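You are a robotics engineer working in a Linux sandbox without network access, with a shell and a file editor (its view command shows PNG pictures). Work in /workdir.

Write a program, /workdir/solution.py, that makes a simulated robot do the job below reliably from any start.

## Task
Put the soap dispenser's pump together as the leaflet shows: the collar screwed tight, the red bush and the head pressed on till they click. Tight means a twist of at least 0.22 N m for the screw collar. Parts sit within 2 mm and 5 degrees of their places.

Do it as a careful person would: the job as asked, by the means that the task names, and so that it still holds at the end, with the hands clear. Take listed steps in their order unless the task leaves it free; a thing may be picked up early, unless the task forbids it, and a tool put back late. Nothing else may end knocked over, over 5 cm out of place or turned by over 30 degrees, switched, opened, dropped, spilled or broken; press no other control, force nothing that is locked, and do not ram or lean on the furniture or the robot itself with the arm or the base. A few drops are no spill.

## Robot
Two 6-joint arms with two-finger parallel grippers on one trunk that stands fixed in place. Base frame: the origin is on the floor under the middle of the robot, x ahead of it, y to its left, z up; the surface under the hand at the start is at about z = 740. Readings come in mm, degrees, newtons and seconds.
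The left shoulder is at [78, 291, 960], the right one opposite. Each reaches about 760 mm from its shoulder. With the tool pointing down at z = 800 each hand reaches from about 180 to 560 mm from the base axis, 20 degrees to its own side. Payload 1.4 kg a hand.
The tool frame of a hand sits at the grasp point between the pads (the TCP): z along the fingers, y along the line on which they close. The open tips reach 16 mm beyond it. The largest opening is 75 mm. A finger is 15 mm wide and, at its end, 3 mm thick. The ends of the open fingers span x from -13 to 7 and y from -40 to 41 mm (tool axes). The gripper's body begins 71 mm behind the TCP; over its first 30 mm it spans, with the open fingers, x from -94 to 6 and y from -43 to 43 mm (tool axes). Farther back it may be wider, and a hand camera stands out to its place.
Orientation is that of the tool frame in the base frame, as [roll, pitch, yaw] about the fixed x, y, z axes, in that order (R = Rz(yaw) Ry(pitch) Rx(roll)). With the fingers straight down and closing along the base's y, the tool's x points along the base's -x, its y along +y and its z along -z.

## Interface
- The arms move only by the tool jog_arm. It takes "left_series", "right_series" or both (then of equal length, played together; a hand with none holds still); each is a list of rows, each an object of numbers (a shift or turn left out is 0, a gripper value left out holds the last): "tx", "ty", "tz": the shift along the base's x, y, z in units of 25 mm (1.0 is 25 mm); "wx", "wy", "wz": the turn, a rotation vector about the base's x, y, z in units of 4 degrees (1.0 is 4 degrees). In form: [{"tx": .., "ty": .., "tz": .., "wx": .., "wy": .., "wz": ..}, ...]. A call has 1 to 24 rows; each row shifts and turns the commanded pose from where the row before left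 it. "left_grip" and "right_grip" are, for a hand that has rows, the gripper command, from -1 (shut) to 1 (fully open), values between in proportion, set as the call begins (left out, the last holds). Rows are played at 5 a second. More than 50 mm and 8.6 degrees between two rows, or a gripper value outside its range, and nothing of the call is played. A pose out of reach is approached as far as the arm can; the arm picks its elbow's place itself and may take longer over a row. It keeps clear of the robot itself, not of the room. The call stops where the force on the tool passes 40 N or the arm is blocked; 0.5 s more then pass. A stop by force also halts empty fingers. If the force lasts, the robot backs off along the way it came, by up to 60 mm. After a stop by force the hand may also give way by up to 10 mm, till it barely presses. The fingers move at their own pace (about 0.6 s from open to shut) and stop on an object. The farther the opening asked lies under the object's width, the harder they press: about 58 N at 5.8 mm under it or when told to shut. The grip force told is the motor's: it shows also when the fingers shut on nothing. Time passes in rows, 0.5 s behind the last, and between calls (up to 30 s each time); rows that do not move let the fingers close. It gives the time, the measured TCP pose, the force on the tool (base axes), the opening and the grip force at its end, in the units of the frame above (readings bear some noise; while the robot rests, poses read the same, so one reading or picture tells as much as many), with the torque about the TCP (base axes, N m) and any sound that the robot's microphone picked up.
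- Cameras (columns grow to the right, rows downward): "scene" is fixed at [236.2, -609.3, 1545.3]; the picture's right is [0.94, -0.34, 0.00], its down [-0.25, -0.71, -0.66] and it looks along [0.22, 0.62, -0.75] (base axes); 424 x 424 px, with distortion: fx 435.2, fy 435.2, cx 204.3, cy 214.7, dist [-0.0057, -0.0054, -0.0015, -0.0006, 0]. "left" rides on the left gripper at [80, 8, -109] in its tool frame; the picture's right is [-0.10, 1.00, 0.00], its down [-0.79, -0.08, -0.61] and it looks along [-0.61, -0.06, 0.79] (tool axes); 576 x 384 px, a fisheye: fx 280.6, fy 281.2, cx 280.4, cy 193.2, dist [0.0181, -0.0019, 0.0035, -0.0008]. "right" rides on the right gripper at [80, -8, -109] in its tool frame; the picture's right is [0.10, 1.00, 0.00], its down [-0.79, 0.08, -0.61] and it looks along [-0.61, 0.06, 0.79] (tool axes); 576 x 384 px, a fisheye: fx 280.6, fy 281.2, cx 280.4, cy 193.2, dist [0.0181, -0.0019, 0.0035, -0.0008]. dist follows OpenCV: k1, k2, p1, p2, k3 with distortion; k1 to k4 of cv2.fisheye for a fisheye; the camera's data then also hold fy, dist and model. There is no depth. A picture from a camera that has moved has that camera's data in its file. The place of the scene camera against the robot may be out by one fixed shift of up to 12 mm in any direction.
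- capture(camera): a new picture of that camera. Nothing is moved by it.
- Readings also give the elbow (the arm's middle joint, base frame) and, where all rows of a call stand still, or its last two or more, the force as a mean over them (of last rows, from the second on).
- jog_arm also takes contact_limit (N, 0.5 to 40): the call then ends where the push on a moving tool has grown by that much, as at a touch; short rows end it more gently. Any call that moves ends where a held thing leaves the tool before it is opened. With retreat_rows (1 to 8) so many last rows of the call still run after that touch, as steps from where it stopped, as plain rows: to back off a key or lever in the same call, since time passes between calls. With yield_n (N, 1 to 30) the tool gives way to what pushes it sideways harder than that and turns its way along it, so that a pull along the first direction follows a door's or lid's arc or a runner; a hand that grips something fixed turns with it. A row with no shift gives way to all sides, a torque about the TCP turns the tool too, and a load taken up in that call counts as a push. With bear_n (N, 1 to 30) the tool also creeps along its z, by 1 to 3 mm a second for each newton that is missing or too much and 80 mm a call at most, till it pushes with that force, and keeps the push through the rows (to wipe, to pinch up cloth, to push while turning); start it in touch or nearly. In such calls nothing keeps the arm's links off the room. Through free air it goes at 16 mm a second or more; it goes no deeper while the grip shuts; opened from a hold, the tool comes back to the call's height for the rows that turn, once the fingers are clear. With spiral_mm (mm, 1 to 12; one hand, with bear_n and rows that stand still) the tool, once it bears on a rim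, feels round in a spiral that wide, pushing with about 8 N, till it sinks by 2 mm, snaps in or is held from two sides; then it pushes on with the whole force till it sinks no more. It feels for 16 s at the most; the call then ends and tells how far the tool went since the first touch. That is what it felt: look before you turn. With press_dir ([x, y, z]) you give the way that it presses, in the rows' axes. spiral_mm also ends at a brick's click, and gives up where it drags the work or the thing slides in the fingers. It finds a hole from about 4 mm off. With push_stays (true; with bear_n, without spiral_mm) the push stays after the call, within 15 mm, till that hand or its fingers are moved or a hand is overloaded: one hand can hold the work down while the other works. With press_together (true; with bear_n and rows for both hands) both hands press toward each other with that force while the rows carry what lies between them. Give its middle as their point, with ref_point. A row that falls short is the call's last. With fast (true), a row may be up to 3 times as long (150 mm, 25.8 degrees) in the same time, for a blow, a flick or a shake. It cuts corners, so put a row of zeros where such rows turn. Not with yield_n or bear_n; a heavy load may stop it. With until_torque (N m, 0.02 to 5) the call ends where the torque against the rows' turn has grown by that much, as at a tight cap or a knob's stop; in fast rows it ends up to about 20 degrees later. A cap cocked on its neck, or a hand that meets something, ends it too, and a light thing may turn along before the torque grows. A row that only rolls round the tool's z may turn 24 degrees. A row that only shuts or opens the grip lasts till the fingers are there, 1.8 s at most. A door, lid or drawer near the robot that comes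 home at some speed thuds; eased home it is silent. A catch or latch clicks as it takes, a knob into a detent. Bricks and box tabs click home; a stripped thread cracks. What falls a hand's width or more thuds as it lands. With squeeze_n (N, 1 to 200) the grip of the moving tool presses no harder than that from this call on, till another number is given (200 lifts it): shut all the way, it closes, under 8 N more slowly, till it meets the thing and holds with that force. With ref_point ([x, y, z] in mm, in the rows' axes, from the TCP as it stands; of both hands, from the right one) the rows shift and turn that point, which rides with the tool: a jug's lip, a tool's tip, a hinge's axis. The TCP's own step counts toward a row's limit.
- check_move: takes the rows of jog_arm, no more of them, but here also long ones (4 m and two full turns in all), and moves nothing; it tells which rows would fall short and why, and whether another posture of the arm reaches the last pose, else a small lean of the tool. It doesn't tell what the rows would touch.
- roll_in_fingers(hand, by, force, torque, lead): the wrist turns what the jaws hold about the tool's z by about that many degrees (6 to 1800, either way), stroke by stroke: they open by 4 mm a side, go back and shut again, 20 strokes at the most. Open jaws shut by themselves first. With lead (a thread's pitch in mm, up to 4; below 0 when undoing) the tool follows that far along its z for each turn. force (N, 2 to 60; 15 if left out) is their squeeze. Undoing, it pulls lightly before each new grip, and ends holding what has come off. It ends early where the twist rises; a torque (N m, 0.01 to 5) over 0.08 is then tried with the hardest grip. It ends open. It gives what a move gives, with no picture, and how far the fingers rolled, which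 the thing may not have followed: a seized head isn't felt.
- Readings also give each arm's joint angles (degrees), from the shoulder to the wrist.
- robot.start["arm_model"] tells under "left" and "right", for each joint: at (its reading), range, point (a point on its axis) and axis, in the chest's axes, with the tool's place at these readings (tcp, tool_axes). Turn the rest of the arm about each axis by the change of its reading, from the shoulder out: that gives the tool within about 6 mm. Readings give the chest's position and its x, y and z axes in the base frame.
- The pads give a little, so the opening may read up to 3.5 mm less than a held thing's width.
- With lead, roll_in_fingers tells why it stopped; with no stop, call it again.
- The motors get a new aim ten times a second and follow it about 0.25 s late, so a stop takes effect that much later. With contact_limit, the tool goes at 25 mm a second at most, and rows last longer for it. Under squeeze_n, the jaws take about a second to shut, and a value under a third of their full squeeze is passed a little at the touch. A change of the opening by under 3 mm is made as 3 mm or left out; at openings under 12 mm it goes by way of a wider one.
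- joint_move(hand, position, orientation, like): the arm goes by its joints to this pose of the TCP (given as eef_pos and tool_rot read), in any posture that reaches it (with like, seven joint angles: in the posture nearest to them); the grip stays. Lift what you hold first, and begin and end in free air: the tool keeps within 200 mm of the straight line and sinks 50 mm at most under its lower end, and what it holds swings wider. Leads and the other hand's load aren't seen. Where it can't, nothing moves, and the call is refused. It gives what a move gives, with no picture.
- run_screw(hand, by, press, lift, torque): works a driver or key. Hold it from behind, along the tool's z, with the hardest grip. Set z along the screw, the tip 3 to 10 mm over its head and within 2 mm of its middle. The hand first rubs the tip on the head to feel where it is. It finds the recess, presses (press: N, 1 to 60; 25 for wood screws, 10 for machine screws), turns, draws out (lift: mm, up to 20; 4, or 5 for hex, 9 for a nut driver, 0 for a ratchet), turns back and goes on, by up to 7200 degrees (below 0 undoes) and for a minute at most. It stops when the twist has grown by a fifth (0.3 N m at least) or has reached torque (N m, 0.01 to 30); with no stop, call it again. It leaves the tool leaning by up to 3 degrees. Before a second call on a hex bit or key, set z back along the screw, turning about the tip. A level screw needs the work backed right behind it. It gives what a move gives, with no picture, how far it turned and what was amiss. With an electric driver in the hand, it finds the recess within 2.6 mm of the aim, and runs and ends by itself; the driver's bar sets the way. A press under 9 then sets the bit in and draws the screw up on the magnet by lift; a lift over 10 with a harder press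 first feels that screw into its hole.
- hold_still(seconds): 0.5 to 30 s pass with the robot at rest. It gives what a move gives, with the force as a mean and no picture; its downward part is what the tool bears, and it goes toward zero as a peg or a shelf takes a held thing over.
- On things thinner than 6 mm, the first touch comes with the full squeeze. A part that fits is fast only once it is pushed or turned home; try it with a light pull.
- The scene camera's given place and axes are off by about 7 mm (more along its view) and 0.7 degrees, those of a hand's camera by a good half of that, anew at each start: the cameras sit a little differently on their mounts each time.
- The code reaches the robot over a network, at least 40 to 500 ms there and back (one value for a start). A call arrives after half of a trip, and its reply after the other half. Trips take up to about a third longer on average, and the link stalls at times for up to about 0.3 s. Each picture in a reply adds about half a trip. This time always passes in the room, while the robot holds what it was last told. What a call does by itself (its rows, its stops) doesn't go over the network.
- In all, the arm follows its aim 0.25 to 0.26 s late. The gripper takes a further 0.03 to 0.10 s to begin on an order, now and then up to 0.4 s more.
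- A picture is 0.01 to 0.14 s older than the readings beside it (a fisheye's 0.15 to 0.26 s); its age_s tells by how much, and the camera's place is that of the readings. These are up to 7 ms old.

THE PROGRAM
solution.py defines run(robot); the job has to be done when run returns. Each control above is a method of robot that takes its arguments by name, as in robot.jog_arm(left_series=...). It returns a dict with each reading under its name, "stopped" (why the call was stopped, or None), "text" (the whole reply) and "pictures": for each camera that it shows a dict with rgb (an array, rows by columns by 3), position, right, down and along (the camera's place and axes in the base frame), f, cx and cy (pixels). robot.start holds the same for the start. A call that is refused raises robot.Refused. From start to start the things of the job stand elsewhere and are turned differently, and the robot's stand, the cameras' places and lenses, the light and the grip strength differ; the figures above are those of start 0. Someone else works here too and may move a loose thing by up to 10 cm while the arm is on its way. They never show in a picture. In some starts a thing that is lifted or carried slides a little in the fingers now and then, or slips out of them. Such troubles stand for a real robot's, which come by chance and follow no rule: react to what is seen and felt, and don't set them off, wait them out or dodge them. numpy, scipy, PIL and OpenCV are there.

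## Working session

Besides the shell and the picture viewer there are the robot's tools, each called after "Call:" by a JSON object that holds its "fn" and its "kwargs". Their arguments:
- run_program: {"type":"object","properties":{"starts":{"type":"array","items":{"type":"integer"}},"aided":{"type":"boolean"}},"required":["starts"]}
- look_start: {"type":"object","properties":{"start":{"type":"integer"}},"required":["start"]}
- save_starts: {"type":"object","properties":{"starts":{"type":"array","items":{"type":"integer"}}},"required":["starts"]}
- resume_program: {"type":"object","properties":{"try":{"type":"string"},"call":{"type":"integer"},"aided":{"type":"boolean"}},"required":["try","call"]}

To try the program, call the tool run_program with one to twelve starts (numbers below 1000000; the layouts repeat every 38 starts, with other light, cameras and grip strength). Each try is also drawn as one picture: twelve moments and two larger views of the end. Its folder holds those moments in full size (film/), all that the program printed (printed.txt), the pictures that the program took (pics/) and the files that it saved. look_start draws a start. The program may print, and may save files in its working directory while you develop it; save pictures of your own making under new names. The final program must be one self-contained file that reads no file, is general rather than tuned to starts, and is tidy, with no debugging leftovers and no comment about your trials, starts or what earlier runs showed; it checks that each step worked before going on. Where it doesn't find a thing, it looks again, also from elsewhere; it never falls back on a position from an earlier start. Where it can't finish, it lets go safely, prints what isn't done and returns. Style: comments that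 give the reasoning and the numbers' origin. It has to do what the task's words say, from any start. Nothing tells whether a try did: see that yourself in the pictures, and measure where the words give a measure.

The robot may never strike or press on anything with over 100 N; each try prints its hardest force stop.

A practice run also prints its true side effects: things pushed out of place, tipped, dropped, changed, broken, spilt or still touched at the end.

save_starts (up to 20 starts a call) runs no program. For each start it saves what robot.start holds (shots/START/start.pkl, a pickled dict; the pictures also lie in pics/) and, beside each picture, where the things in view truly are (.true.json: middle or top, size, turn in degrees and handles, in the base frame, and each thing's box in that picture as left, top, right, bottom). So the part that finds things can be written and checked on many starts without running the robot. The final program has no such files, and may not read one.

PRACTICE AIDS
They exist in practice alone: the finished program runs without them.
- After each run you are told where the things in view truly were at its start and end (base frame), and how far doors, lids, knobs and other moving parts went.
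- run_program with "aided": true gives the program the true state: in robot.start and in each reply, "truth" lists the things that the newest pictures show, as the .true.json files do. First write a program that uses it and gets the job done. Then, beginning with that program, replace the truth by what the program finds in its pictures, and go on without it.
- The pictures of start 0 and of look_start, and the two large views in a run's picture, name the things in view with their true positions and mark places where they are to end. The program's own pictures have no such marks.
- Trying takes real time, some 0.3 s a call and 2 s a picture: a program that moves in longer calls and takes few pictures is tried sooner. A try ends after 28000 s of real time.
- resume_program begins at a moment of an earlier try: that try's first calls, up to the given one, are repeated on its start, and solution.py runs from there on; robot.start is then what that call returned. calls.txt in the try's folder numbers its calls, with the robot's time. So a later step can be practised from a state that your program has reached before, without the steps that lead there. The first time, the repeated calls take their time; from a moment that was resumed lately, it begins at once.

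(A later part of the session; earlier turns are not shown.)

```bash
cd /workdir && cat src/d_view.py src/e_belief.py
```

```text
# ======================================================================================
# Pictures, and fitting a known shape to one.
# ======================================================================================

# Colours as the hand cameras see them beside the grey table: hue, its play, and the least
# saturation; for the pale and dark ones, the range of brightness (the table has 100).
HUES = {'crimson': (1, 4, 0.55), 'orange': (10.5, 4, 0.55), 'wood': (33, 5, 0.35),
        'yellow': (45.5, 4.5, 0.35), 'teal': (184, 14, 0.22), 'blue': (223, 12, 0.4)}
GREYS = {'green': (30, 300), 'white': (28, 300), 'grey': (25, 70), 'black': (1, 48)}


def ramp(x, zero, one):
    return np.clip((x - zero) / (one - zero), 0, 1)


def disc(size):
    return cv2.getStructuringElement(cv2.MORPH_ELLIPSE, (size, size))


class View:
    """A hand camera's picture, scaled so that the grey table reads 100 in every channel."""

    def __init__(self, picture, table_grey):
        self.rgb = (picture['rgb'] * (100 / np.asarray(table_grey))).astype(np.float32)
        self.focal = np.array([picture['f'], picture['fy']])
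        self.centre = np.array([picture['cx'], picture['cy']])
        self.bend = np.r_[np.asarray(picture['dist'])[::-1], 1]
        self.soft = cv2.GaussianBlur(self.rgb, (0, 0), 0.8)
        self.light = self.rgb.mean(2)
        self.chroma = (self.rgb @ np.exp(2j * np.pi * np.arange(3) / 3) / (self.light + 8)).astype(np.complex64)
        self.maps = {}

    def pixel(self, points):
        off = norm(points[..., :2]) + 1e-9
        theta = np.arctan2(off, points[..., 2])
        scale = theta * np.polyval(self.bend, theta ** 2) / off
        return self.centre + self.focal * points[..., :2] * scale[..., None]

    def ray(self, pixels):
        m = (np.asarray(pixels, float) - self.centre) / self.focal
        theta = bent = norm(m) + 1e-9
        for _ in range(5):
            theta = bent / np.polyval(self.bend, theta ** 2)
        return np.concatenate([m * (np.sin(theta) / bent)[..., None], np.cos(theta)[..., None]], -1)

    def shows(self, pixels, border=4):
        """Inside the frame and the lens's circle."""
        size = np.array(self.rgb.shape[1::-1])
        return (((pixels > border) & (pixels < size - 1 - border)).all(-1)
                & (norm(pixels - self.centre) < 285 - border))

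    def wires(self):
        """The spring mirrors its surroundings and has no colour of its own.  This gives a view
        that is bright wherever the picture is full of lines under five pixels wide."""
        if 'wires' not in self.maps:
            light = np.log(self.soft.mean(2) + 25)
            thin = cv2.morphologyEx(light, cv2.MORPH_CLOSE, disc(5)) - cv2.morphologyEx(light, cv2.MORPH_OPEN, disc(5))
            busy = cv2.GaussianBlur(cv2.morphologyEx(ramp(thin, 0.02, 0.07), cv2.MORPH_CLOSE, disc(7)), (0, 0), 1.0)
            view = self.maps['wires'] = copy.copy(self)
            view.rgb = view.soft = np.dstack([40 * busy] * 3)
            view.maps = {'steel': busy, 'wires': view}
        return self.maps['wires']

    def likeness(self, colour):
        """For each pixel, 0 to 1: how well it matches a colour, in light or in shade."""
        if colour not in self.maps:
            strength = np.abs(self.chroma)
            if colour in HUES:
                hue, play, least = HUES[colour]
                turned = self.chroma * np.exp(-1j * np.radians(hue))
                like = (ramp(turned.real, 0.55 * least, least)
                        * ramp(np.abs(np.angle(turned, deg=True)), 1.7 * play, play))
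            else:
                # Warm and cool light shift greys along the hue of 38 degrees; green lies across that.
                green = (self.chroma * np.exp(-1j * np.radians(128))).real
                dark, bright = GREYS[colour]
                like = (ramp(self.light, 0.7 * dark, dark) * ramp(self.light, 1.3 * bright, bright)
                        * ramp(strength, 0.35, 0.22)
                        * (ramp(green, 0.03, 0.07) if colour == 'green' else ramp(green, 0.1, 0.06)))
            self.maps[colour] = like.astype(np.float32)
        return self.maps[colour]


def sample(image, pixels, how=cv2.INTER_LINEAR):
    return cv2.remap(image, pixels.astype(np.float32), None, how, borderMode=cv2.BORDER_REPLICATE)


def square(steps):
    return np.stack(np.meshgrid(steps, steps, indexing='ij'), -1).reshape(-1, 2)


def on_rim(rows):
    return norm(rows[:, OUTWARD]) > 0


class Outline:
    """The points of a body's outline that a view shows, about `spacing` pixels apart.
    T is the body's pose and `others` lists (solids, pose), all in the camera's frame.
    `trusted` picks the rows of the outline to use."""

    def __init__(self, view, solids, T, others=(), spacing=2.0, trusted=None):
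        eye = inverse(T)[:3, 3]
        parts = [solid.outline(eye) for solid in solids]
        rows = np.vstack(parts)
        colours = np.repeat([solid.colour for solid in solids], [len(part) for part in parts])
        P = carry(T, rows[:, PLACE])
        length = rows[:, LENGTH] * norm(np.cross(rows[:, ALONG] @ T[:3, :3].T, unit(P)))
        covered = np.cumsum(length / norm(P) * view.focal[0] * (1 if trusted is None else trusted(rows)))
        self.spacing = max(spacing, covered[-1] * spacing / 1200)       # long outlines are thinned
        keep = np.diff((covered / self.spacing).astype(int), prepend=0) > 0
        keep[keep] = ~hidden(P[keep], np.zeros(3), [(solids, T)])
        self.whole = keep.sum()
        keep[keep] = view.shows(view.pixel(P[keep])) & ~hidden(P[keep], np.zeros(3), others)
        self.view, self.rows, self.colours = view, rows[keep], colours[keep]
        self.on_rim = on_rim(self.rows)
        self.count = keep.sum()

    def project(self, T):
        """Pixels, their normals (out of the body), and how a nudge of T moves them that way."""
        view, local, R = self.view, self.rows[:, PLACE], T[:3, :3]
        P = carry(T, local)
        pixels = view.pixel(P)
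        J = np.stack([view.pixel(P + 1e-3 * axis) - pixels for axis in R.T], -1) * 1e3
        along = unit(np.einsum('nij,nj->ni', J, self.rows[:, ALONG]))
        normals = along[:, ::-1] * [1, -1]
        outward = np.einsum('nij,nj->ni', J, self.rows[:, OUTWARD])
        normals *= np.where(np.sum(normals * outward, 1) < 0, -1, 1)[:, None]
        by_shift = np.einsum('ni,nij->nj', normals, J)
        return pixels, normals, np.c_[by_shift, np.radians(np.cross(local, by_shift))]

    def likeness(self, pixels):
        """How well the pixels (one row per point) match the colour of each point's solid."""
        out = np.zeros(pixels.shape[:2], np.float32)
        for colour in set(self.colours):
            mine = self.colours == colour
            out[mine] = sample(self.view.likeness(colour), pixels[mine])
        return out

    def edges(self, pixels, normals, reach):
        """Edges in the picture across each point: their offsets, and how much each looks like ours."""
        t = np.arange(-reach - 2, reach + 2.1, 0.5)
        line = pixels[:, None] + normals[:, None] * t[:, None]
        aside = (normals[:, ::-1] * [-1, 1])[:, None]
        rgb = sum(sample(self.view.rgb, line + k * aside, cv2.INTER_CUBIC) for k in (-1, 0, 1)) / 3
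        step = norm(rgb[:, 2:] - rgb[:, :-2])
        before, here, after = step[:, 2:-4], step[:, 3:-3], step[:, 4:-2]
        offsets = t[4:-4] + 0.25 * np.clip((before - after) / np.minimum(before - 2 * here + after, -1e-6), -1, 1)
        like = self.likeness(line)
        colour = np.where(self.on_rim[:, None], like[:, :-8], np.minimum(like[:, :-8], like[:, 8:]))
        # Grain gives steps of up to 4 per pixel; a step of 8 counts half.
        worth = ((here >= before) & (here > after)) * here ** 2 / (here ** 2 + 8 ** 2)
        return offsets, worth * (0.1 + 0.9 * colour)

    def match(self, pixels, normals, shifts, reach=1.2, each=False):
        """For each shift in the picture, how well the outline then lies on edges of its colour,
        give or take `reach` pixels."""
        at, n = pixels[:, None] + shifts, normals[:, None]
        aside = n[..., ::-1] * [-1, 1]
        soft = self.view.soft
        across, along = (norm(sample(soft, at + reach * d) - sample(soft, at - reach * d)) for d in (n, aside))
        colour = 0.1 + 0.9 * self.likeness(at - max(reach, 2) * n)
        score = np.maximum(across - along, 0) / (across + 12) * colour
        return score if each else score.mean(0)

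    def search(self, T, reach):
        """The best shift within `reach` pixels."""
        stride = 1 if reach < 14 else 2
        shifts = square(np.arange(-(reach // stride), reach // stride + 1) * stride)
        score = self.match(*self.project(T)[:2], shifts) * (1 - 0.15 * (norm(shifts) / reach) ** 2)
        return shifts[score.argmax()]


def misfit(solid, points, eye):
    """How far errors of the model, blur and shading may lead a fit astray, as a covariance in the
    body's own axes.  A round body is symmetric about the plane through its axis and the eye, so
    they mostly act within that plane."""
    if not isinstance(solid, Round):
        return spread(0.15, 0.15, 0.15, 0.1, 0.1, 0.1)
    middle = points[:, 2].mean() * EZ
    sight = eye - middle
    side, none = unit(np.cross(EZ, sight)), np.zeros(3)
    modes = np.array([np.r_[0.35 * EZ, none], np.r_[0.012 * sight, none], np.r_[none, 1.0 * side],
                      np.r_[0.1 * side, none], np.r_[none, 0.3 * unit(sight)]]) @ adjoint(pose(middle)).T
    return modes.T @ modes


def discounted(info, pull, slack):
    """A measurement's information and pull, if it bears a further error of covariance `slack`."""
    discount = np.linalg.inv(np.eye(6) + info @ slack)
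    return discount @ info, discount @ pull


class Fit:
    """A body's pose in a view, from a guess with covariance `doubt` (in the body's own axes).

    It holds the pose T; what the picture alone says of the nudge from the guess (`info`, `pull`,
    as Belief.learn takes them); the `count` of outline points in sight; the `share` of them that
    lie on an edge; and the `surprise`, in standard deviations, of the pose found."""

    # Blur and shading move all edges of a body alike, which no number of points averages out:
    # by about this many pixels sideways, downward and out of the body.
    COMMON = np.array([0.15, 0.15, 0.5])
    # The spring's outline is lost in any clutter behind it, and the pale bottle's on the table.
    # So fewer of their points are found, and these less exactly.
    USUAL, COARSE = {'steel': 0.5, 'green': 0.85}, {'steel': 2.5, 'green': 2.0}

    def __init__(self, view, solids, guess, doubt, others=(), trusted=None):
        self.T, self.share, self.count, self.surprise = guess, 0.0, 0, np.inf
        coarse = self.COARSE.get(solids[0].colour, 1)
        if solids[0].colour == 'steel':
            view, trusted = view.wires(), on_rim
        outline = Outline(view, solids, guess, others, 4.0, trusted)
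        if outline.count < 4:
            return
        slack = misfit(solids[0], outline.rows[:, PLACE], inverse(guess)[:3, 3]) * coarse ** 2
        doubt = doubt + slack + spread(0.05, 0.05, 0.05, 0.05, 0.05, 0.05)
        prior = np.linalg.inv(doubt)
        _, normals, J = outline.project(guess)
        play = np.sqrt(np.sum(J @ doubt * J, 1).max())
        if play > 1.2:
            shift = outline.search(guess, int(min(3 * play + 1, 40)))
            left = np.linalg.inv(J.T @ J + prior)
            self.T = nudge(guess, left @ J.T @ (normals @ shift))
            bend = J - normals @ np.linalg.lstsq(normals, J, rcond=None)[0]
            play = np.sqrt(np.sum(bend @ doubt * bend, 1).mean())
        start = np.clip(1.5 * play, 1.2, 5)
        # Each point is drawn to the edges near it; `blur` says how near, and shrinks.
        for k, blur in enumerate([*np.geomspace(start, 0.7, 3 + int(2 * start)), 0.7, 0.7]):
            if k % 3 == 0:
                outline = Outline(view, solids, self.T, others, 2.0, trusted)
                if outline.count < 8:
                    return
            pixels, normals, J = outline.project(self.T)
            offsets, worth = outline.edges(pixels, normals, int(2 * blur + 2))
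            worth = worth * np.exp(-0.5 * (offsets / blur) ** 2)
            total = worth.sum(1)
            self.found = total / (total + 0.15)
            misses = np.sum(worth * offsets, 1) / (total + 1e-9) + J @ gap(guess, self.T)
            A = np.c_[J, normals, outline.on_rim]
            weighed = A.T * self.found / (0.5 * coarse) ** 2
            H, g = weighed @ A, weighed @ misses
            drop = H[:6, 6:] @ np.linalg.inv(H[6:, 6:] + np.diag((self.COMMON * coarse) ** -2))
            self.info, self.pull = H[:6, :6] - drop @ H[6:, :6], g[:6] - drop @ g[6:]
            step = np.linalg.solve(self.info + prior, self.pull)
            self.T = nudge(guess, step)
        self.info, self.pull = discounted(self.info, self.pull, slack)
        self.outline, self.count = outline, outline.count
        self.share = np.average(self.found > 0.5, weights=0.2 + outline.on_rim) / self.USUAL.get(solids[0].colour, 1)
        self.surprise = np.sqrt(step @ prior @ step)

    def closeness(self):
        pixels, normals, _ = self.outline.project(self.T)
        rim = self.outline.on_rim
        return np.average(self.outline.match(pixels, normals, np.zeros((1, 2)), each=True)[:, 0], weights=0.01 + rim)


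# ======================================================================================
# The arms' build, and the belief about where everything truly is.
# ======================================================================================

TABLE = 740.0
SIDES = ('left', 'right')
SHOULDERS = {'left': (60, 300, 960), 'right': (60, -300, 960)}
# From robot.start['arm_model']: for each joint the offset that leads to it, its axis and its
# built-in bend.  The joints are base, shoulder, elbow, wrist pitch, wrist yaw and roll.
LINKS = [((0, 0, 0), 2, 0), ((20, 0, 0), 1, 0), ((0, 0, 264), 1, -13.76),
         ((0, 0, 252.24), 1, 13.76), ((0, 0, 74), 0, 0), ((0, 0, 0), 2, 0)]
TOOL = pose((44, 0, 166.3))
# The joints' ranges, less a few degrees; the elbow is also kept off its straight position.
RANGES = np.array([(-140, 140), (-80, 110), (42, 168), (-84, 84), (-84, 84), (-113, 113)])
MOUNTS = {'left': pose((80, 8, -109), turn((-28.50, -31.35, 91.73))),
          'right': pose((80, -8, -109), turn((-30.61, -27.72, 81.03)))}
# Half the slack between each motor and its link, measured with the hand cameras.
SLACK = np.array([0.11, 0.025, 0.0, 0.03, 0.085, 0.03])


def links(q):
    """The frames behind the six joints and the tool's frame, from the arm's base.  q may be a stack."""
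    T, frames = np.eye(4), []
    for j, (offset, axis, bend) in enumerate(LINKS):
        a, u, v = np.radians(q[..., j] + bend), (axis + 1) % 3, (axis + 2) % 3
        step = np.zeros(q.shape[:-1] + (4, 4)) + pose(offset)
        step[..., u, u] = step[..., v, v] = np.cos(a)
        step[..., v, u], step[..., u, v] = np.sin(a), -np.sin(a)
        T = T @ step
        frames.append(T)
    return np.stack(frames + [T @ TOOL], -3)


def joints_for(T):
    """The joint angles for tool poses given from the arm's base; NaN where out of reach."""
    R = T[..., :3, :3]
    x, y, z = np.moveaxis(T[..., :3, 3] - R @ TOOL[:3, 3], -1, 0)
    base = np.arctan2(y, x)
    c, s = np.cos(base)[..., None], np.sin(base)[..., None]
    ahead, aside = c * R[..., 0, :] + s * R[..., 1, :], c * R[..., 1, :] - s * R[..., 0, :]
    dip = np.arctan2(ahead[..., 2], R[..., 2, 2]) % (2 * np.pi)
    upper, fore, wrist = (LINKS[j][0][2] for j in (2, 3, 4))
    r, z = np.hypot(x, y) - LINKS[1][0][0] - wrist * np.sin(dip), z - wrist * np.cos(dip)
    cosine = (r * r + z * z - upper ** 2 - fore ** 2) / (2 * upper * fore)
    elbow = np.arccos(np.where(np.abs(cosine) < 1, cosine, np.nan))
    shoulder = np.arctan2(r, z) - np.arctan2(fore * np.sin(elbow), upper + fore * np.cos(elbow))
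    q = [base, shoulder, elbow, dip - shoulder - elbow, -np.arcsin(np.clip(aside[..., 2], -1, 1)),
         np.arctan2(aside[..., 0], aside[..., 1])]
    return np.degrees(np.stack(q, -1)) - [bend for _, _, bend in LINKS]


def adjoint(T):
    """Turns a nudge of the frame T into the same motion as a nudge of the frame T is given in."""
    A = np.kron(np.eye(2), T[:3, :3])
    A[:3, 3:] = np.radians(np.cross(T[:3, 3], T[:3, :3].T).T)
    return A


def joint_levers(q):
    """The nudge of the tool for one degree of each joint."""
    frames = links(q)
    back = inverse(frames[6])
    return np.array([adjoint(back @ frames[j])[:, 3 + LINKS[j][1]] for j in range(6)]).T


def error_terms(q):
    """How an arm's 16 joint errors add to its motors' angles: six fixed offsets, the droop of the
    four loaded joints (as the sine of their link's lean), and six that wander as the arm moves."""
    lean = np.radians(np.cumsum(q[..., 1:4], -1))
    A = np.zeros(q.shape + (16,)) + np.c_[np.eye(6), np.zeros((6, 4)), np.eye(6)]
    A[..., [1, 2, 3], [6, 7, 8]] = np.sin(lean)
    A[..., 4, 9] = -np.sin(np.radians(q[..., 4])) * np.cos(lean[..., 2])
    return A


def spread(*deviations):
    return np.diag(np.square(np.array(deviations, float)))


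class Known:
    """A pose T, and by J how it is nudged by an error in each number of the belief."""

    def __init__(self, T, J):
        self.T, self.J = T, J

    def __matmul__(self, other):
        if isinstance(other, Known):
            return Known(self.T @ other.T, adjoint(inverse(other.T)) @ self.J + other.J)
        return Known(self.T @ other, adjoint(inverse(other)) @ self.J)

    def seen_from(self, other):
        return Known(inverse(other.T), -adjoint(other.T) @ other.J) @ self


class Belief:
    """One Kalman filter over the arms' errors, the cameras' mounts and the things' poses.

    The readings are several millimetres and degrees off, and the parts fit within one; so every
    picture is used to learn the arms along with the things.  A thing's pose is kept in the frame
    that it moves with: the room's, a hand's or another thing's."""

    WANDER = np.array([0.07, 0.05, 0.05, 0.08, 0.08, 0.08])     # what the model leaves unexplained

    def __init__(self, things):
        names = [side + what for side in SIDES for what in (' base', ' mount', ' joints')] + list(things)
        ends = np.cumsum([16 if name.endswith('joints') else 6 for name in names])
        self.slots = {name: slice(a, b) for name, a, b in zip(names, np.r_[0, ends], ends)}
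        self.cov = np.zeros((ends[-1], ends[-1]))
        self.values, self.frames = {}, {}
        self.motors, self.slack = {}, {side: np.zeros(6) for side in SIDES}
        # The deviations are those of the arms and mounts from one setting-up to the next.
        for side in SIDES:
            self.put(side + ' base', pose(SHOULDERS[side]), spread(8, 5, 4, 0.4, 0.9, 0.4))
            self.put(side + ' mount', MOUNTS[side], spread(2.5, 2.5, 5, 0.35, 0.35, 0.35))
            slot = self.slots[side + ' joints']
            self.values[side + ' joints'] = np.r_[np.zeros(6), 0.2, 0.1, 0.3, 0.3, np.zeros(6)]
            self.cov[slot, slot] = spread(0.8, 0.8, 0.8, 2.5, 2.5, 2.5, 0.4, 0.4, 0.4, 0.4, *self.WANDER)

    def fixed(self, T):
        return Known(T, np.zeros((6, len(self.cov))))

    def own(self, name):
        return Known(self.values[name], np.eye(len(self.cov))[self.slots[name]])

    def put(self, name, known, noise, frame='room'):
        """Sets a pose (plain or Known) within a frame, with added noise in its own axes."""
        known, slot = known if isinstance(known, Known) else self.fixed(known), self.slots[name]
        across = known.J @ self.cov
        within = across @ known.J.T + noise
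        self.cov[slot], self.cov[:, slot] = across, across.T
        self.cov[slot, slot] = within
        self.values[name], self.frames[name] = known.T, frame

    def attach(self, name, frame, noise):
        self.put(name, self.where(name).seen_from(self.where(frame)), noise, frame)

    def loosen(self, name, noise):
        self.cov[self.slots[name], self.slots[name]] += noise

    def forget(self, name):
        self.values.pop(name, None)
        self.frames.pop(name, None)

    def chain(self, name):
        """A thing's name, then those of the frames that it moves with; the last is None if it is lost."""
        return [name] if name in (*SIDES, 'room', None) else [name, *self.chain(self.frames.get(name))]

    def true_joints(self, side, q):
        return q + error_terms(q) @ self.values[side + ' joints']

    def where(self, name):
        """The Known pose in the room of a thing, or of a hand's tool."""
        if name == 'room':
            return self.fixed(np.eye(4))
        if name not in SIDES:
            return self.where(self.frames[name]) @ self.own(name)
        q = self.true_joints(name, self.motors[name]) + self.slack[name]
        arm = self.fixed(links(q)[6])
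        arm.J[:, self.slots[name + ' joints']] = joint_levers(q) @ error_terms(self.motors[name])
        return self.own(name + ' base') @ arm

    def at(self, name):
        """The same as a plain pose."""
        if name == 'room':
            return np.eye(4)
        if name not in SIDES:
            return self.at(self.frames[name]) @ self.values[name]
        return self.values[name + ' base'] @ links(self.true_joints(name, self.motors[name]) + self.slack[name])[6]

    def camera(self, side):
        return self.where(side) @ self.own(side + ' mount')

    def doubt(self, known):
        return known.J @ self.cov @ known.J.T

    def learn(self, known, info, pull):
        """Takes in a measured nudge of a Known pose, as its information and information * nudge."""
        gain = self.cov @ known.J.T @ np.linalg.inv(np.eye(6) + info @ self.doubt(known))
        step = gain @ pull
        self.cov = self.cov - gain @ info @ known.J @ self.cov
        self.cov = (self.cov + self.cov.T) / 2
        for name, value in self.values.items():
            mine = step[self.slots[name]]
            self.values[name] = nudge(value, mine) if value.ndim == 2 else value + mine

    def move(self, side, q):
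        """Takes in the motors' new angles.  The links trail them by the slack."""
        change = q - self.motors.get(side, q)
        slack = np.clip(self.slack[side] - change, -SLACK, SLACK)
        self.shake(side, 1 - np.exp(-norm(change) / 25), 0.3 * np.abs(slack - self.slack[side]))
        self.motors[side], self.slack[side] = q, slack

    def shake(self, side, share, extra=0.0):
        """Forgets a share of the arm's wandering errors."""
        end = self.slots[side + ' joints'].stop
        slot, kept = slice(end - 6, end), 1 - share
        self.values[side + ' joints'][-6:] *= kept
        self.cov[slot] *= kept
        self.cov[:, slot] *= kept
        self.cov[slot, slot] += np.diag((1 - kept ** 2) * self.WANDER ** 2 + extra ** 2)
```

```bash
cd /workdir && cat src/f_arm.py src/g_room.py
```

```text
# ======================================================================================
# Moving an arm.
# ======================================================================================

class Trouble(Exception):
    """A step didn't work; the text says how."""


# Friction stops each motor this far short of its aim, give or take SCATTER (degrees).
DEAD_BAND = np.array([0.19, 0.48, 0.40, 0.28, 0.31, 0.25])
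SCATTER = 0.13
STIFFNESS = np.array([80, 80, 80, 10, 10, 10])      # N m a radian, from pressing on the table
OPEN = 75.0


def between(A, B, share):
    """The pose part of the way from A to B, on a straight line."""
    return nudge(A, share * gap(A, B))


def ramp_to(a, b, pace, turning=6.5):
    """Even steps from one posture to another: `pace` mm and `turning` degrees of the tool at most."""
    tools = links(a + (b - a) * np.linspace(0, 1, 5)[:, None])[:, 6]
    steps = np.array([gap(A, B) for A, B in zip(tools, tools[1:])])
    count = int(4 * max(norm(steps[:, :3]).max() / pace, norm(steps[:, 3:]).max() / turning, np.abs(b - a).max() / 40)) + 1
    return a + (b - a) * np.arange(1, count + 1)[:, None] / count


class Arm:
    """Moves are planned in the motors' angles and handed over as rows of tool steps, so that each
    joint's dead band can be made up for by itself."""

    def __init__(self, side, robot, belief):
        self.side, self.robot, self.belief = side, robot, belief
        self.other, self.grey, self.clicked = None, None, False
        self.load, self.width = None, 0     # what the fingers hold, and how wide it is there
        self.note(robot.start)
        self.aim = self.q.copy()        # where the motors were last told to go
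        self.sag = np.zeros(6)          # how far the bottle's weight holds the motors back
        self.shy = 0.0                  # further room that the robot has asked for between the arms

    @property
    def q(self):
        return self.belief.motors[self.side]

    @property
    def tool(self):
        return self.belief.at(self.side)

    def note(self, reply):
        """Takes the readings of a reply.  The joint angles are rounded to 0.1 degree, which is
        0.7 mm at the tool, so they are refined by the tool's and the elbow's readings."""
        side, mirror = self.side, 1 if self.side == 'right' else -1
        a = reply[side + '_joint angles']
        rough = np.array([mirror * a[0], a[1], a[3], a[4], mirror * (a[5] - 90), mirror * a[6]])
        roll, pitch, yaw = reply[side + '_tool_rot']
        read = pose(np.subtract(reply[side + '_eef_pos'], SHOULDERS[side]),
                    turn(yaw * EZ) @ turn(pitch * EY) @ turn(roll * EX))
        elbow = np.subtract(reply[side + '_elbow'], SHOULDERS[side])

        def misses(step):
            frames = links(rough + step)
            off = gap(read, frames[6])
            return np.r_[step / 0.04, off[:3] / 0.1, off[3:] / 0.04, (frames[2, :3, 3] - elbow) / 0.1]

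        self.belief.move(side, rough - np.linalg.lstsq(slopes(misses, 6), misses(np.zeros(6)), rcond=None)[0])
        self.opening = reply[side + '_grip_width']
        self.force = np.array(reply.get(side + '_mean force', reply[side + '_wrist_force']))
        self.clicked |= 'snap' in str(reply.get('heard'))
        self.reply = reply

    def motors_for(self, T):
        """The motors' angles that truly put the tool at T (or a stack); NaN where none do."""
        true = joints_for(inverse(self.belief.values[self.side + ' base']) @ T)
        q = true
        for _ in range(2):
            q = q + true - self.belief.true_joints(self.side, q)
        return np.where(((q > RANGES[:, 0]) & (q < RANGES[:, 1])).all(-1, keepdims=True), q, np.nan)

    def frames(self, q):
        return self.belief.values[self.side + ' base'] @ links(self.belief.true_joints(self.side, q))

    def play(self, aims, opening=None, **options):
        """Sends the motors through the aims, one a row.  Returns whether `until_torque` stopped it;
        any other stop is a trouble."""
        if opening is not None:
            options[self.side + '_grip'] = float(np.clip(2 * opening / OPEN - 1, -1, 1))
        aims = [q for a, b in zip([self.aim, *aims], aims) for q in ramp_to(a, b, 44, 7.5)]
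        for first in range(0, len(aims), 24):
            batch = np.array([self.aim, *aims[first:first + 24]])
            tools = links(batch)[:, 6]
            steps = [np.r_[(B - A)[:3, 3] / 25, turn_vector(B[:3, :3] @ A[:3, :3].T) / 4]
                     for A, B in zip(tools, tools[1:])]
            rows = [dict(zip(('tx', 'ty', 'tz', 'wx', 'wy', 'wz'), step.tolist())) for step in steps]
            try:
                self.note(self.robot.jog_arm(**{self.side + '_series': rows}, **options))
            except self.robot.Refused as refusal:
                raise Trouble('a move was refused: %s' % refusal)
            self.aim = batch[-1]
            # After a stop, or a row that fell short, the robot's own aim is about where the arm is.
            why = self.reply['stopped'] or 'short by' in self.reply['text'] and 'a pose was out of reach'
            if why:
                self.aim = self.q
                self.shy += 3 * ('the other arm' in self.reply['text'])
                if 'torque grew' in why:
                    return True
                raise Trouble(why.split(';')[0])
        return False

    def relax(self):
        """Stops pushing on whatever the hand touches."""
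        self.play([self.q + self.sag] * 3)

    def make_up(self, short):
        """The robot adds up the steps to an aim of its own, which drifts from ours by some millimetres.
        That shows in what the motors fall short by, unless the bottle's weight is the cause."""
        if self.load == 'bottle':
            self.sag = self.sag + np.clip(0.5 * short, -1, 1)
        else:
            self.aim = self.aim - 0.3 * np.clip(short, -0.5, 0.5)

    def strain_for(self, q, push, twist=0.0):
        """How far beyond the postures q the motors must aim to push the load straight down with
        `push` N, and to twist it clockwise with `twist` N m.  Aiming lower would not do: the
        wrist is so much softer than the arm that the hand would swerve."""
        point = self.belief.values[self.load][:3, 3] if self.load else 15 * EZ
        levers = adjoint(pose(-point)) @ joint_levers(q)
        down = -self.frames(q)[6, 2, :3]
        return np.degrees((np.degrees(push * down @ levers[:3]) / 1000 + twist * down @ levers[3:]) / STIFFNESS)

    def follow(self, path, pace=30.0, free=True, push=0.0, **options):
        """Goes through motor angles, `pace` mm a row at most, leading each joint by its dead band.
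        Unless it is meant to touch something, the arm has to get there."""
        aims = []
        for a, b in zip([self.q, *path], path):
            way = np.clip((b - a) / 0.1, -1, 1)
            aims += [q + self.sag + way * DEAD_BAND + (push and self.strain_for(q, push)) for q in ramp_to(a, b, pace)]
        stopped = self.play(aims + aims[-1:], **options)
        if free:
            short = path[-1] - self.q
            missed = (joint_levers(self.q) @ short) / (2 if self.load == 'bottle' else 1)
            if norm(missed[:3]) > 18 or norm(missed[3:]) > 4:
                log('SHORT', self.side, path[-1], self.q, self.other.q)
                self.relax()
                self.aim = self.q + self.sag
                raise Trouble('the %s arm fell short of its aim' % self.side)
            self.make_up(short * (np.abs(b - a) > 0.3))
        return stopped

    def straight(self, goal, start=None):
        """Motor angles along the straight line to the tool pose `goal`."""
        start = self.tool if start is None else start
        step = gap(start, goal)
        count = int(max(norm(step[:3]) / 10, norm(step[3:]) / 5)) + 1
        return self.motors_for(np.array([between(start, goal, k / count) for k in range(1, count + 1)]))

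    def line(self, goal, pace=15.0, **options):
        path = self.straight(goal)
        if np.isnan(path).any():
            raise Trouble('a straight move leaves the reach of the arm')
        return self.follow(path, pace, **options)

    def step_joints(self, change):
        """A small move of some joints, while the others rest in the middle of their dead bands."""
        way, start = np.sign(change), self.q
        change = change + (way * SLACK + self.belief.slack[self.side]) * (way != 0)
        aim = start + change + self.sag + way * DEAD_BAND
        self.play([(self.aim + aim) / 2, aim])
        self.make_up(start + change - self.q)

    def settle(self, goal, tip, across=0.4, along=1.0, tilt=1.0, axis=EZ, tries=10):
        """Brings the tool's point `tip` to where it is in the pose `goal`, within tolerances across
        and along an axis of the room.  Every joint that moves adds its scatter, so each step
        takes the few joints that promise the least error.  Returns whether it got there."""
        to_axis = swing(axis, EZ)
        for attempt in range(tries + 1):
            T = self.tool
            into = to_axis @ T[:3, :3]
            weigh = np.diag(1 / np.array([across, across, along, tilt, tilt, 5 * tilt]))
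            weigh = weigh @ np.kron(np.eye(2), into) @ adjoint(pose(-tip))
            miss = weigh @ gap(T, goal)
            if max(norm(miss[:2]), abs(miss[2]), norm(miss[3:])) < 1:
                return True
            if attempt == tries:
                return False
            levers, best = weigh @ joint_levers(self.q), (np.inf, None)
            for chosen in (np.arange(1, 64)[:, None] >> np.arange(6)) % 2 > 0:
                A, change = levers[:, chosen], np.zeros(6)
                change[chosen] = np.linalg.solve(A.T @ A + 1e-3 * np.eye(chosen.sum()), A.T @ miss)
                # Scatter counts half: an unlucky step can be taken again.
                cost = norm(miss - levers @ change) ** 2 + 0.5 * SCATTER ** 2 * np.sum(A * A)
                best = min(best, (cost, change), key=lambda option: option[0])
            self.step_joints(best[1])

    def fingers(self, opening, squeeze=None):
        options = {} if squeeze is None else {'squeeze_n': squeeze}
        self.play([self.aim] * (1 if squeeze is None else 6), opening, **options)

    def photo(self):
        picture = self.robot.capture(camera=self.side)['pictures'][self.side]
        return self.develop(picture)

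    def develop(self, picture):
        """A View that also remembers who took it, and in which posture."""
        view = View(picture, self.grey)
        view.arm, view.q = self, self.q
        view.hands = gripper(self.opening), (gripper(self.other.opening), self.other.tool)
        return view


# ======================================================================================
# Keeping clear: the arms as balls, against the things as the belief has them.
# ======================================================================================

STAND = [box('grey', (-200, 165), (-380, 380), (0, 905), 200)] + [
    cup('grey', 75, 0, 895, 1020, (x, y, 0)) for x, y, _ in SHOULDERS.values()]
FAR = 40.0          # clearances are told up to this
LOT = np.random.default_rng(0)


def finger_balls(opening):
    """Balls (x, y, z, radius) that fill the two fingers, in the tool's frame."""
    balls = []
    for z in (14.5, 12, 9, 5, 0, -6, -13, -22, -33, -46):
        radius = np.interp(z, (-58, -13, 16), (11, 3.1, 1.3))
        near, far = np.interp(z, (-58, 16), (9.5, 7)) - radius, np.interp(z, (-58, 16), (-68, -5.5)) + radius
        y = opening / 2 + radius + np.interp(z, (-58, 16), (2, 0))
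        for x in np.linspace(near, far, int((near - far) / max(2 * radius, 4)) + 2):
            balls += [(x, y, z, radius), (x, -y, z, radius)]
    return np.array(balls)


def arm_balls(side, opening):
    """Balls round an arm, by link.  The hand has the fingers, their roots, the plate that these run on,
    the motor and the camera on its bracket.  The balls are a little larger than what they stand for."""
    roots = [(x, y, -63, 13.5) for x in np.linspace(-84, -1, 7) for y in (opening / 2 + 15, -opening / 2 - 15)]
    plate = [(x, y, -85, 19) for x in np.linspace(-79, -9, 4) for y in np.linspace(-29, 29, 4)]
    motor = [(-44, 0, -115, 38), (-44, 0, -145, 40)]
    camera = [(x, MOUNTS[side][1, 3], z, radius) for x, z, radius in ((84, -113, 26), (55, -128, 12), (30, -130, 12), (5, -130, 12))]
    return {1: np.array([(0, 0, z, 50) for z in (180, 220)]),
            2: np.array([(0, 0, 10, 54), (-38, 0, 40, 78), (-42, 0, 90, 50), (-33, 0, 130, 42), (-23, 0, 170, 40),
                         (-10, 0, 210, 42), (0, 0, 252, 48)]),
            4: np.array([(0, 0, 0, 44), (-38, 0, 0, 38), (-72, 0, 0, 38)]),
            6: np.vstack([finger_balls(opening), roots, plate, motor, camera])}


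def load_balls(name):
    """Balls round a carried thing, in its own frame."""
    balls = []
    for solid in SHAPES[name]:
        if isinstance(solid, Round):
            ends = min(solid.radius / 2, (solid.high - solid.low) / 2)
            heights = np.linspace(solid.low + ends, solid.high - ends, int((solid.high - solid.low) / 10) + 2)
            balls += [(0, 0, z, solid.radius) for z in heights]
        else:
            balls += [(*corner, 3) for corner in solid.corners]
    return np.array(balls)


def placed_balls(arm, q, opening, with_load, as_read=False):
    """Centres (posture, ball, xyz) and radii of an arm's balls for a stack of postures: where they
    truly are, or where the robot takes them to be."""
    frames, sets = pose(SHOULDERS[arm.side]) @ links(q) if as_read else arm.frames(q), arm_balls(arm.side, opening)
    if with_load and arm.load:
        balls = load_balls(arm.load)
        sets[6] = np.vstack([sets[6], np.c_[carry(arm.belief.values[arm.load], balls[:, :3]), balls[:, 3]]])
    centres = [np.einsum('nij,mj->nmi', frames[:, k, :3, :3], balls[:, :3]) + frames[:, k, None, :3, 3]
               for k, balls in sets.items()]
    return np.concatenate(centres, 1), np.concatenate([balls[:, 3] for balls in sets.values()])


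def ball_clearance(centres, radii, bodies):
    """The least distance, for each row of balls, to the bodies [(solids, pose)]."""
    out = np.full(centres.shape[:2], FAR)
    radii = np.broadcast_to(radii, out.shape)
    for solids, T in bodies:
        back = inverse(T)
        for solid in solids:
            near = norm(centres - carry(T, solid.middle)) < solid.extent + radii + FAR
            if near.any():
                out[near] = np.minimum(out[near], solid.distance(carry(back, centres[near])) - radii[near])
    return out.min(1)


def standing(belief, skip=()):
    """The things that aren't in a hand, as (solids, pose)."""
    return [(SHAPES[name], belief.at(name)) for name in SHAPES if {None, *SIDES, *skip}.isdisjoint(belief.chain(name))]


def clearance(arm, q, opening=None, skip=(), with_load=False, mind_other=True):
    """How far the arm stays from everything, in each of a stack of postures (-FAR if NaN)."""
    out, real = np.full(len(q), -FAR), ~np.isnan(q).any(1)
    opening = arm.opening if opening is None else opening
    if real.any():
        centres, radii = placed_balls(arm, q[real], opening, with_load)
        least = np.minimum((centres[..., 2] - radii).min(1) - TABLE,
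                           ball_clearance(centres, radii, standing(arm.belief, skip) + [(STAND, np.eye(4))]))
        out[real] = np.minimum(least, apart(arm, q[real], opening, arm.other.q[None], None, with_load) if mind_other else FAR)
    return out


def apart(arm, q, opening, others, other_opening=None, with_load=False):
    """How far the arm, in each of the postures q, stays from the other arm in all the postures
    `others`; without an opening given, the other one is as it is, load and all.  The robot stops
    an arm that by its own readings would meet the other behind the hand, so that counts too."""
    def placed(as_read):
        return (placed_balls(arm, q, opening, with_load, as_read),
                placed_balls(arm.other, others, other_opening or arm.other.opening, not other_opening, as_read))

    def least(ours, theirs, mine=None, yours=None):
        gaps = cdist(ours[0][:, :mine].reshape(-1, 3), theirs[0][:, :yours].reshape(-1, 3)) - np.tile(theirs[1][:yours], len(others))
        return (gaps.min(1).reshape(len(q), -1) - ours[1][:mine]).min(1)

    read, behind = placed(True), sum(len(balls) for link, balls in arm_balls(arm.side, OPEN).items() if link < 6)
    guarded = np.minimum(least(*read, mine=behind), least(*read, yours=behind))
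    return np.minimum(least(*placed(False)), guarded - arm.shy - arm.other.shy)


def route(arm, goal, room=14.0):
    """Postures that take the arm and its load to the posture `goal`, `room` mm clear of everything
    (less close to either end, if it begins or ends in a tight place).  None if there is no way."""
    ends = np.array([arm.q, goal])
    tight, tools = clearance(arm, ends, with_load=True), arm.frames(ends)[:, 6]

    def clear(q):
        away = norm(arm.frames(q)[:, 6, None, :3, 3] - tools[:, :3, 3])
        return clearance(arm, q, with_load=True) >= np.minimum(room, (tight - 1.5 + 0.1 * away).min(1))

    def free(a, b):
        q = a + (b - a) * np.linspace(0, 1, int(np.abs(b - a).max() / 1.2) + 2)[:, None]
        return clear(np.vstack([q[1:3], q[::7], q[-3:]])).all() and clear(q).all()

    if tight[1] < 0:
        return None
    if free(*ends):
        return [goal]
    # Stops on the way: drawn up or back from either end, and scattered round the ends and home.
    # The shortest way over them is tried, and a leg that proves blocked is struck out.
    drawn = np.array([shifted(T, d * way) for T in tools for d in (20, 50, 90, 140)
                      for way in (EZ, -T[:3, 2], unit(EZ - T[:3, 2]))])
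    raised = [q + (0, -lift, fold, lift - fold, 0, 0) for q in ends for lift, fold in ((10, 0), (20, 0), (25, 20), (40, 30))]
    scattered = LOT.normal([*ends, HOME[arm.side]], (20, 12, 15, 20, 20, 20), (40, 3, 6))
    stops = np.clip(np.vstack([arm.motors_for(drawn), raised, HOME[arm.side], *scattered]), *RANGES.T)
    stops = np.vstack([ends, stops[clear(stops)]])
    legs, tried = cdist(*[stops * (1, 1, 0.8, 0.5, 0.4, 0.15)] * 2) ** 1.2 + 8, set()
    while len(tried) < 400:
        before = dijkstra(legs, indices=1, return_predecessors=True)[1]
        way = [0]
        while before[way[-1]] >= 0:
            way.append(before[way[-1]])
        if way[-1] != 1:
            return None
        for a, b in zip(way, way[1:]):
            if (a, b) not in tried:
                tried.add((a, b))
                if not free(stops[a], stops[b]):
                    legs[a, b] = legs[b, a] = np.inf
                    break
        else:
            return list(stops[way[1:]])
    return None


def bearing(arm, point):
    """The direction of a point from an arm's shoulder."""
    x, y, _ = point - SHOULDERS[arm.side]
    return np.degrees(np.arctan2(y, x))


def hand_turn(heading, pitch):
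    """The hand with its fingers down, then swung forward by `pitch`, seen to face `heading`."""
    return turn(heading * EZ) @ turn(-pitch * EY) @ np.diag([-1.0, 1, -1])


# Where an arm waits: above its own side of the table, clear of the middle.
HOME = {side: joints_for(pose((250, 40 * sign, 60), hand_turn(0, 15))) for side, sign in zip(SIDES, (1, -1))}


def travel(arm, goal, pace=35.0, opening=None):
    """Takes the arm to a posture by a free way; there the fingers go to `opening`.  If there is no
    way, the other arm goes home first; failing that, a narrower way will do."""
    if np.isnan(goal).any():
        raise Trouble('a place is out of reach of the %s arm' % arm.side)
    if norm(goal - arm.q) > 1.5:
        path = route(arm, goal)
        if path is None:
            away = route(arm.other, HOME[arm.other.side])
            if away is not None:
                arm.other.follow(away, pace)
            path = route(arm, goal) or route(arm, goal, 7.0)
        if path is None:
            raise Trouble('no free way for the %s arm' % arm.side)
        arm.follow(path, pace)
    if opening is not None and abs(opening - arm.opening) > 2:
        arm.fingers(opening)


def make_way(arm, postures):
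    """Sends the other arm home if it is near where this one is going."""
    if apart(arm, postures, OPEN, arm.other.q[None], with_load=True).min() < 35:
        travel(arm.other, HOME[arm.other.side])
```

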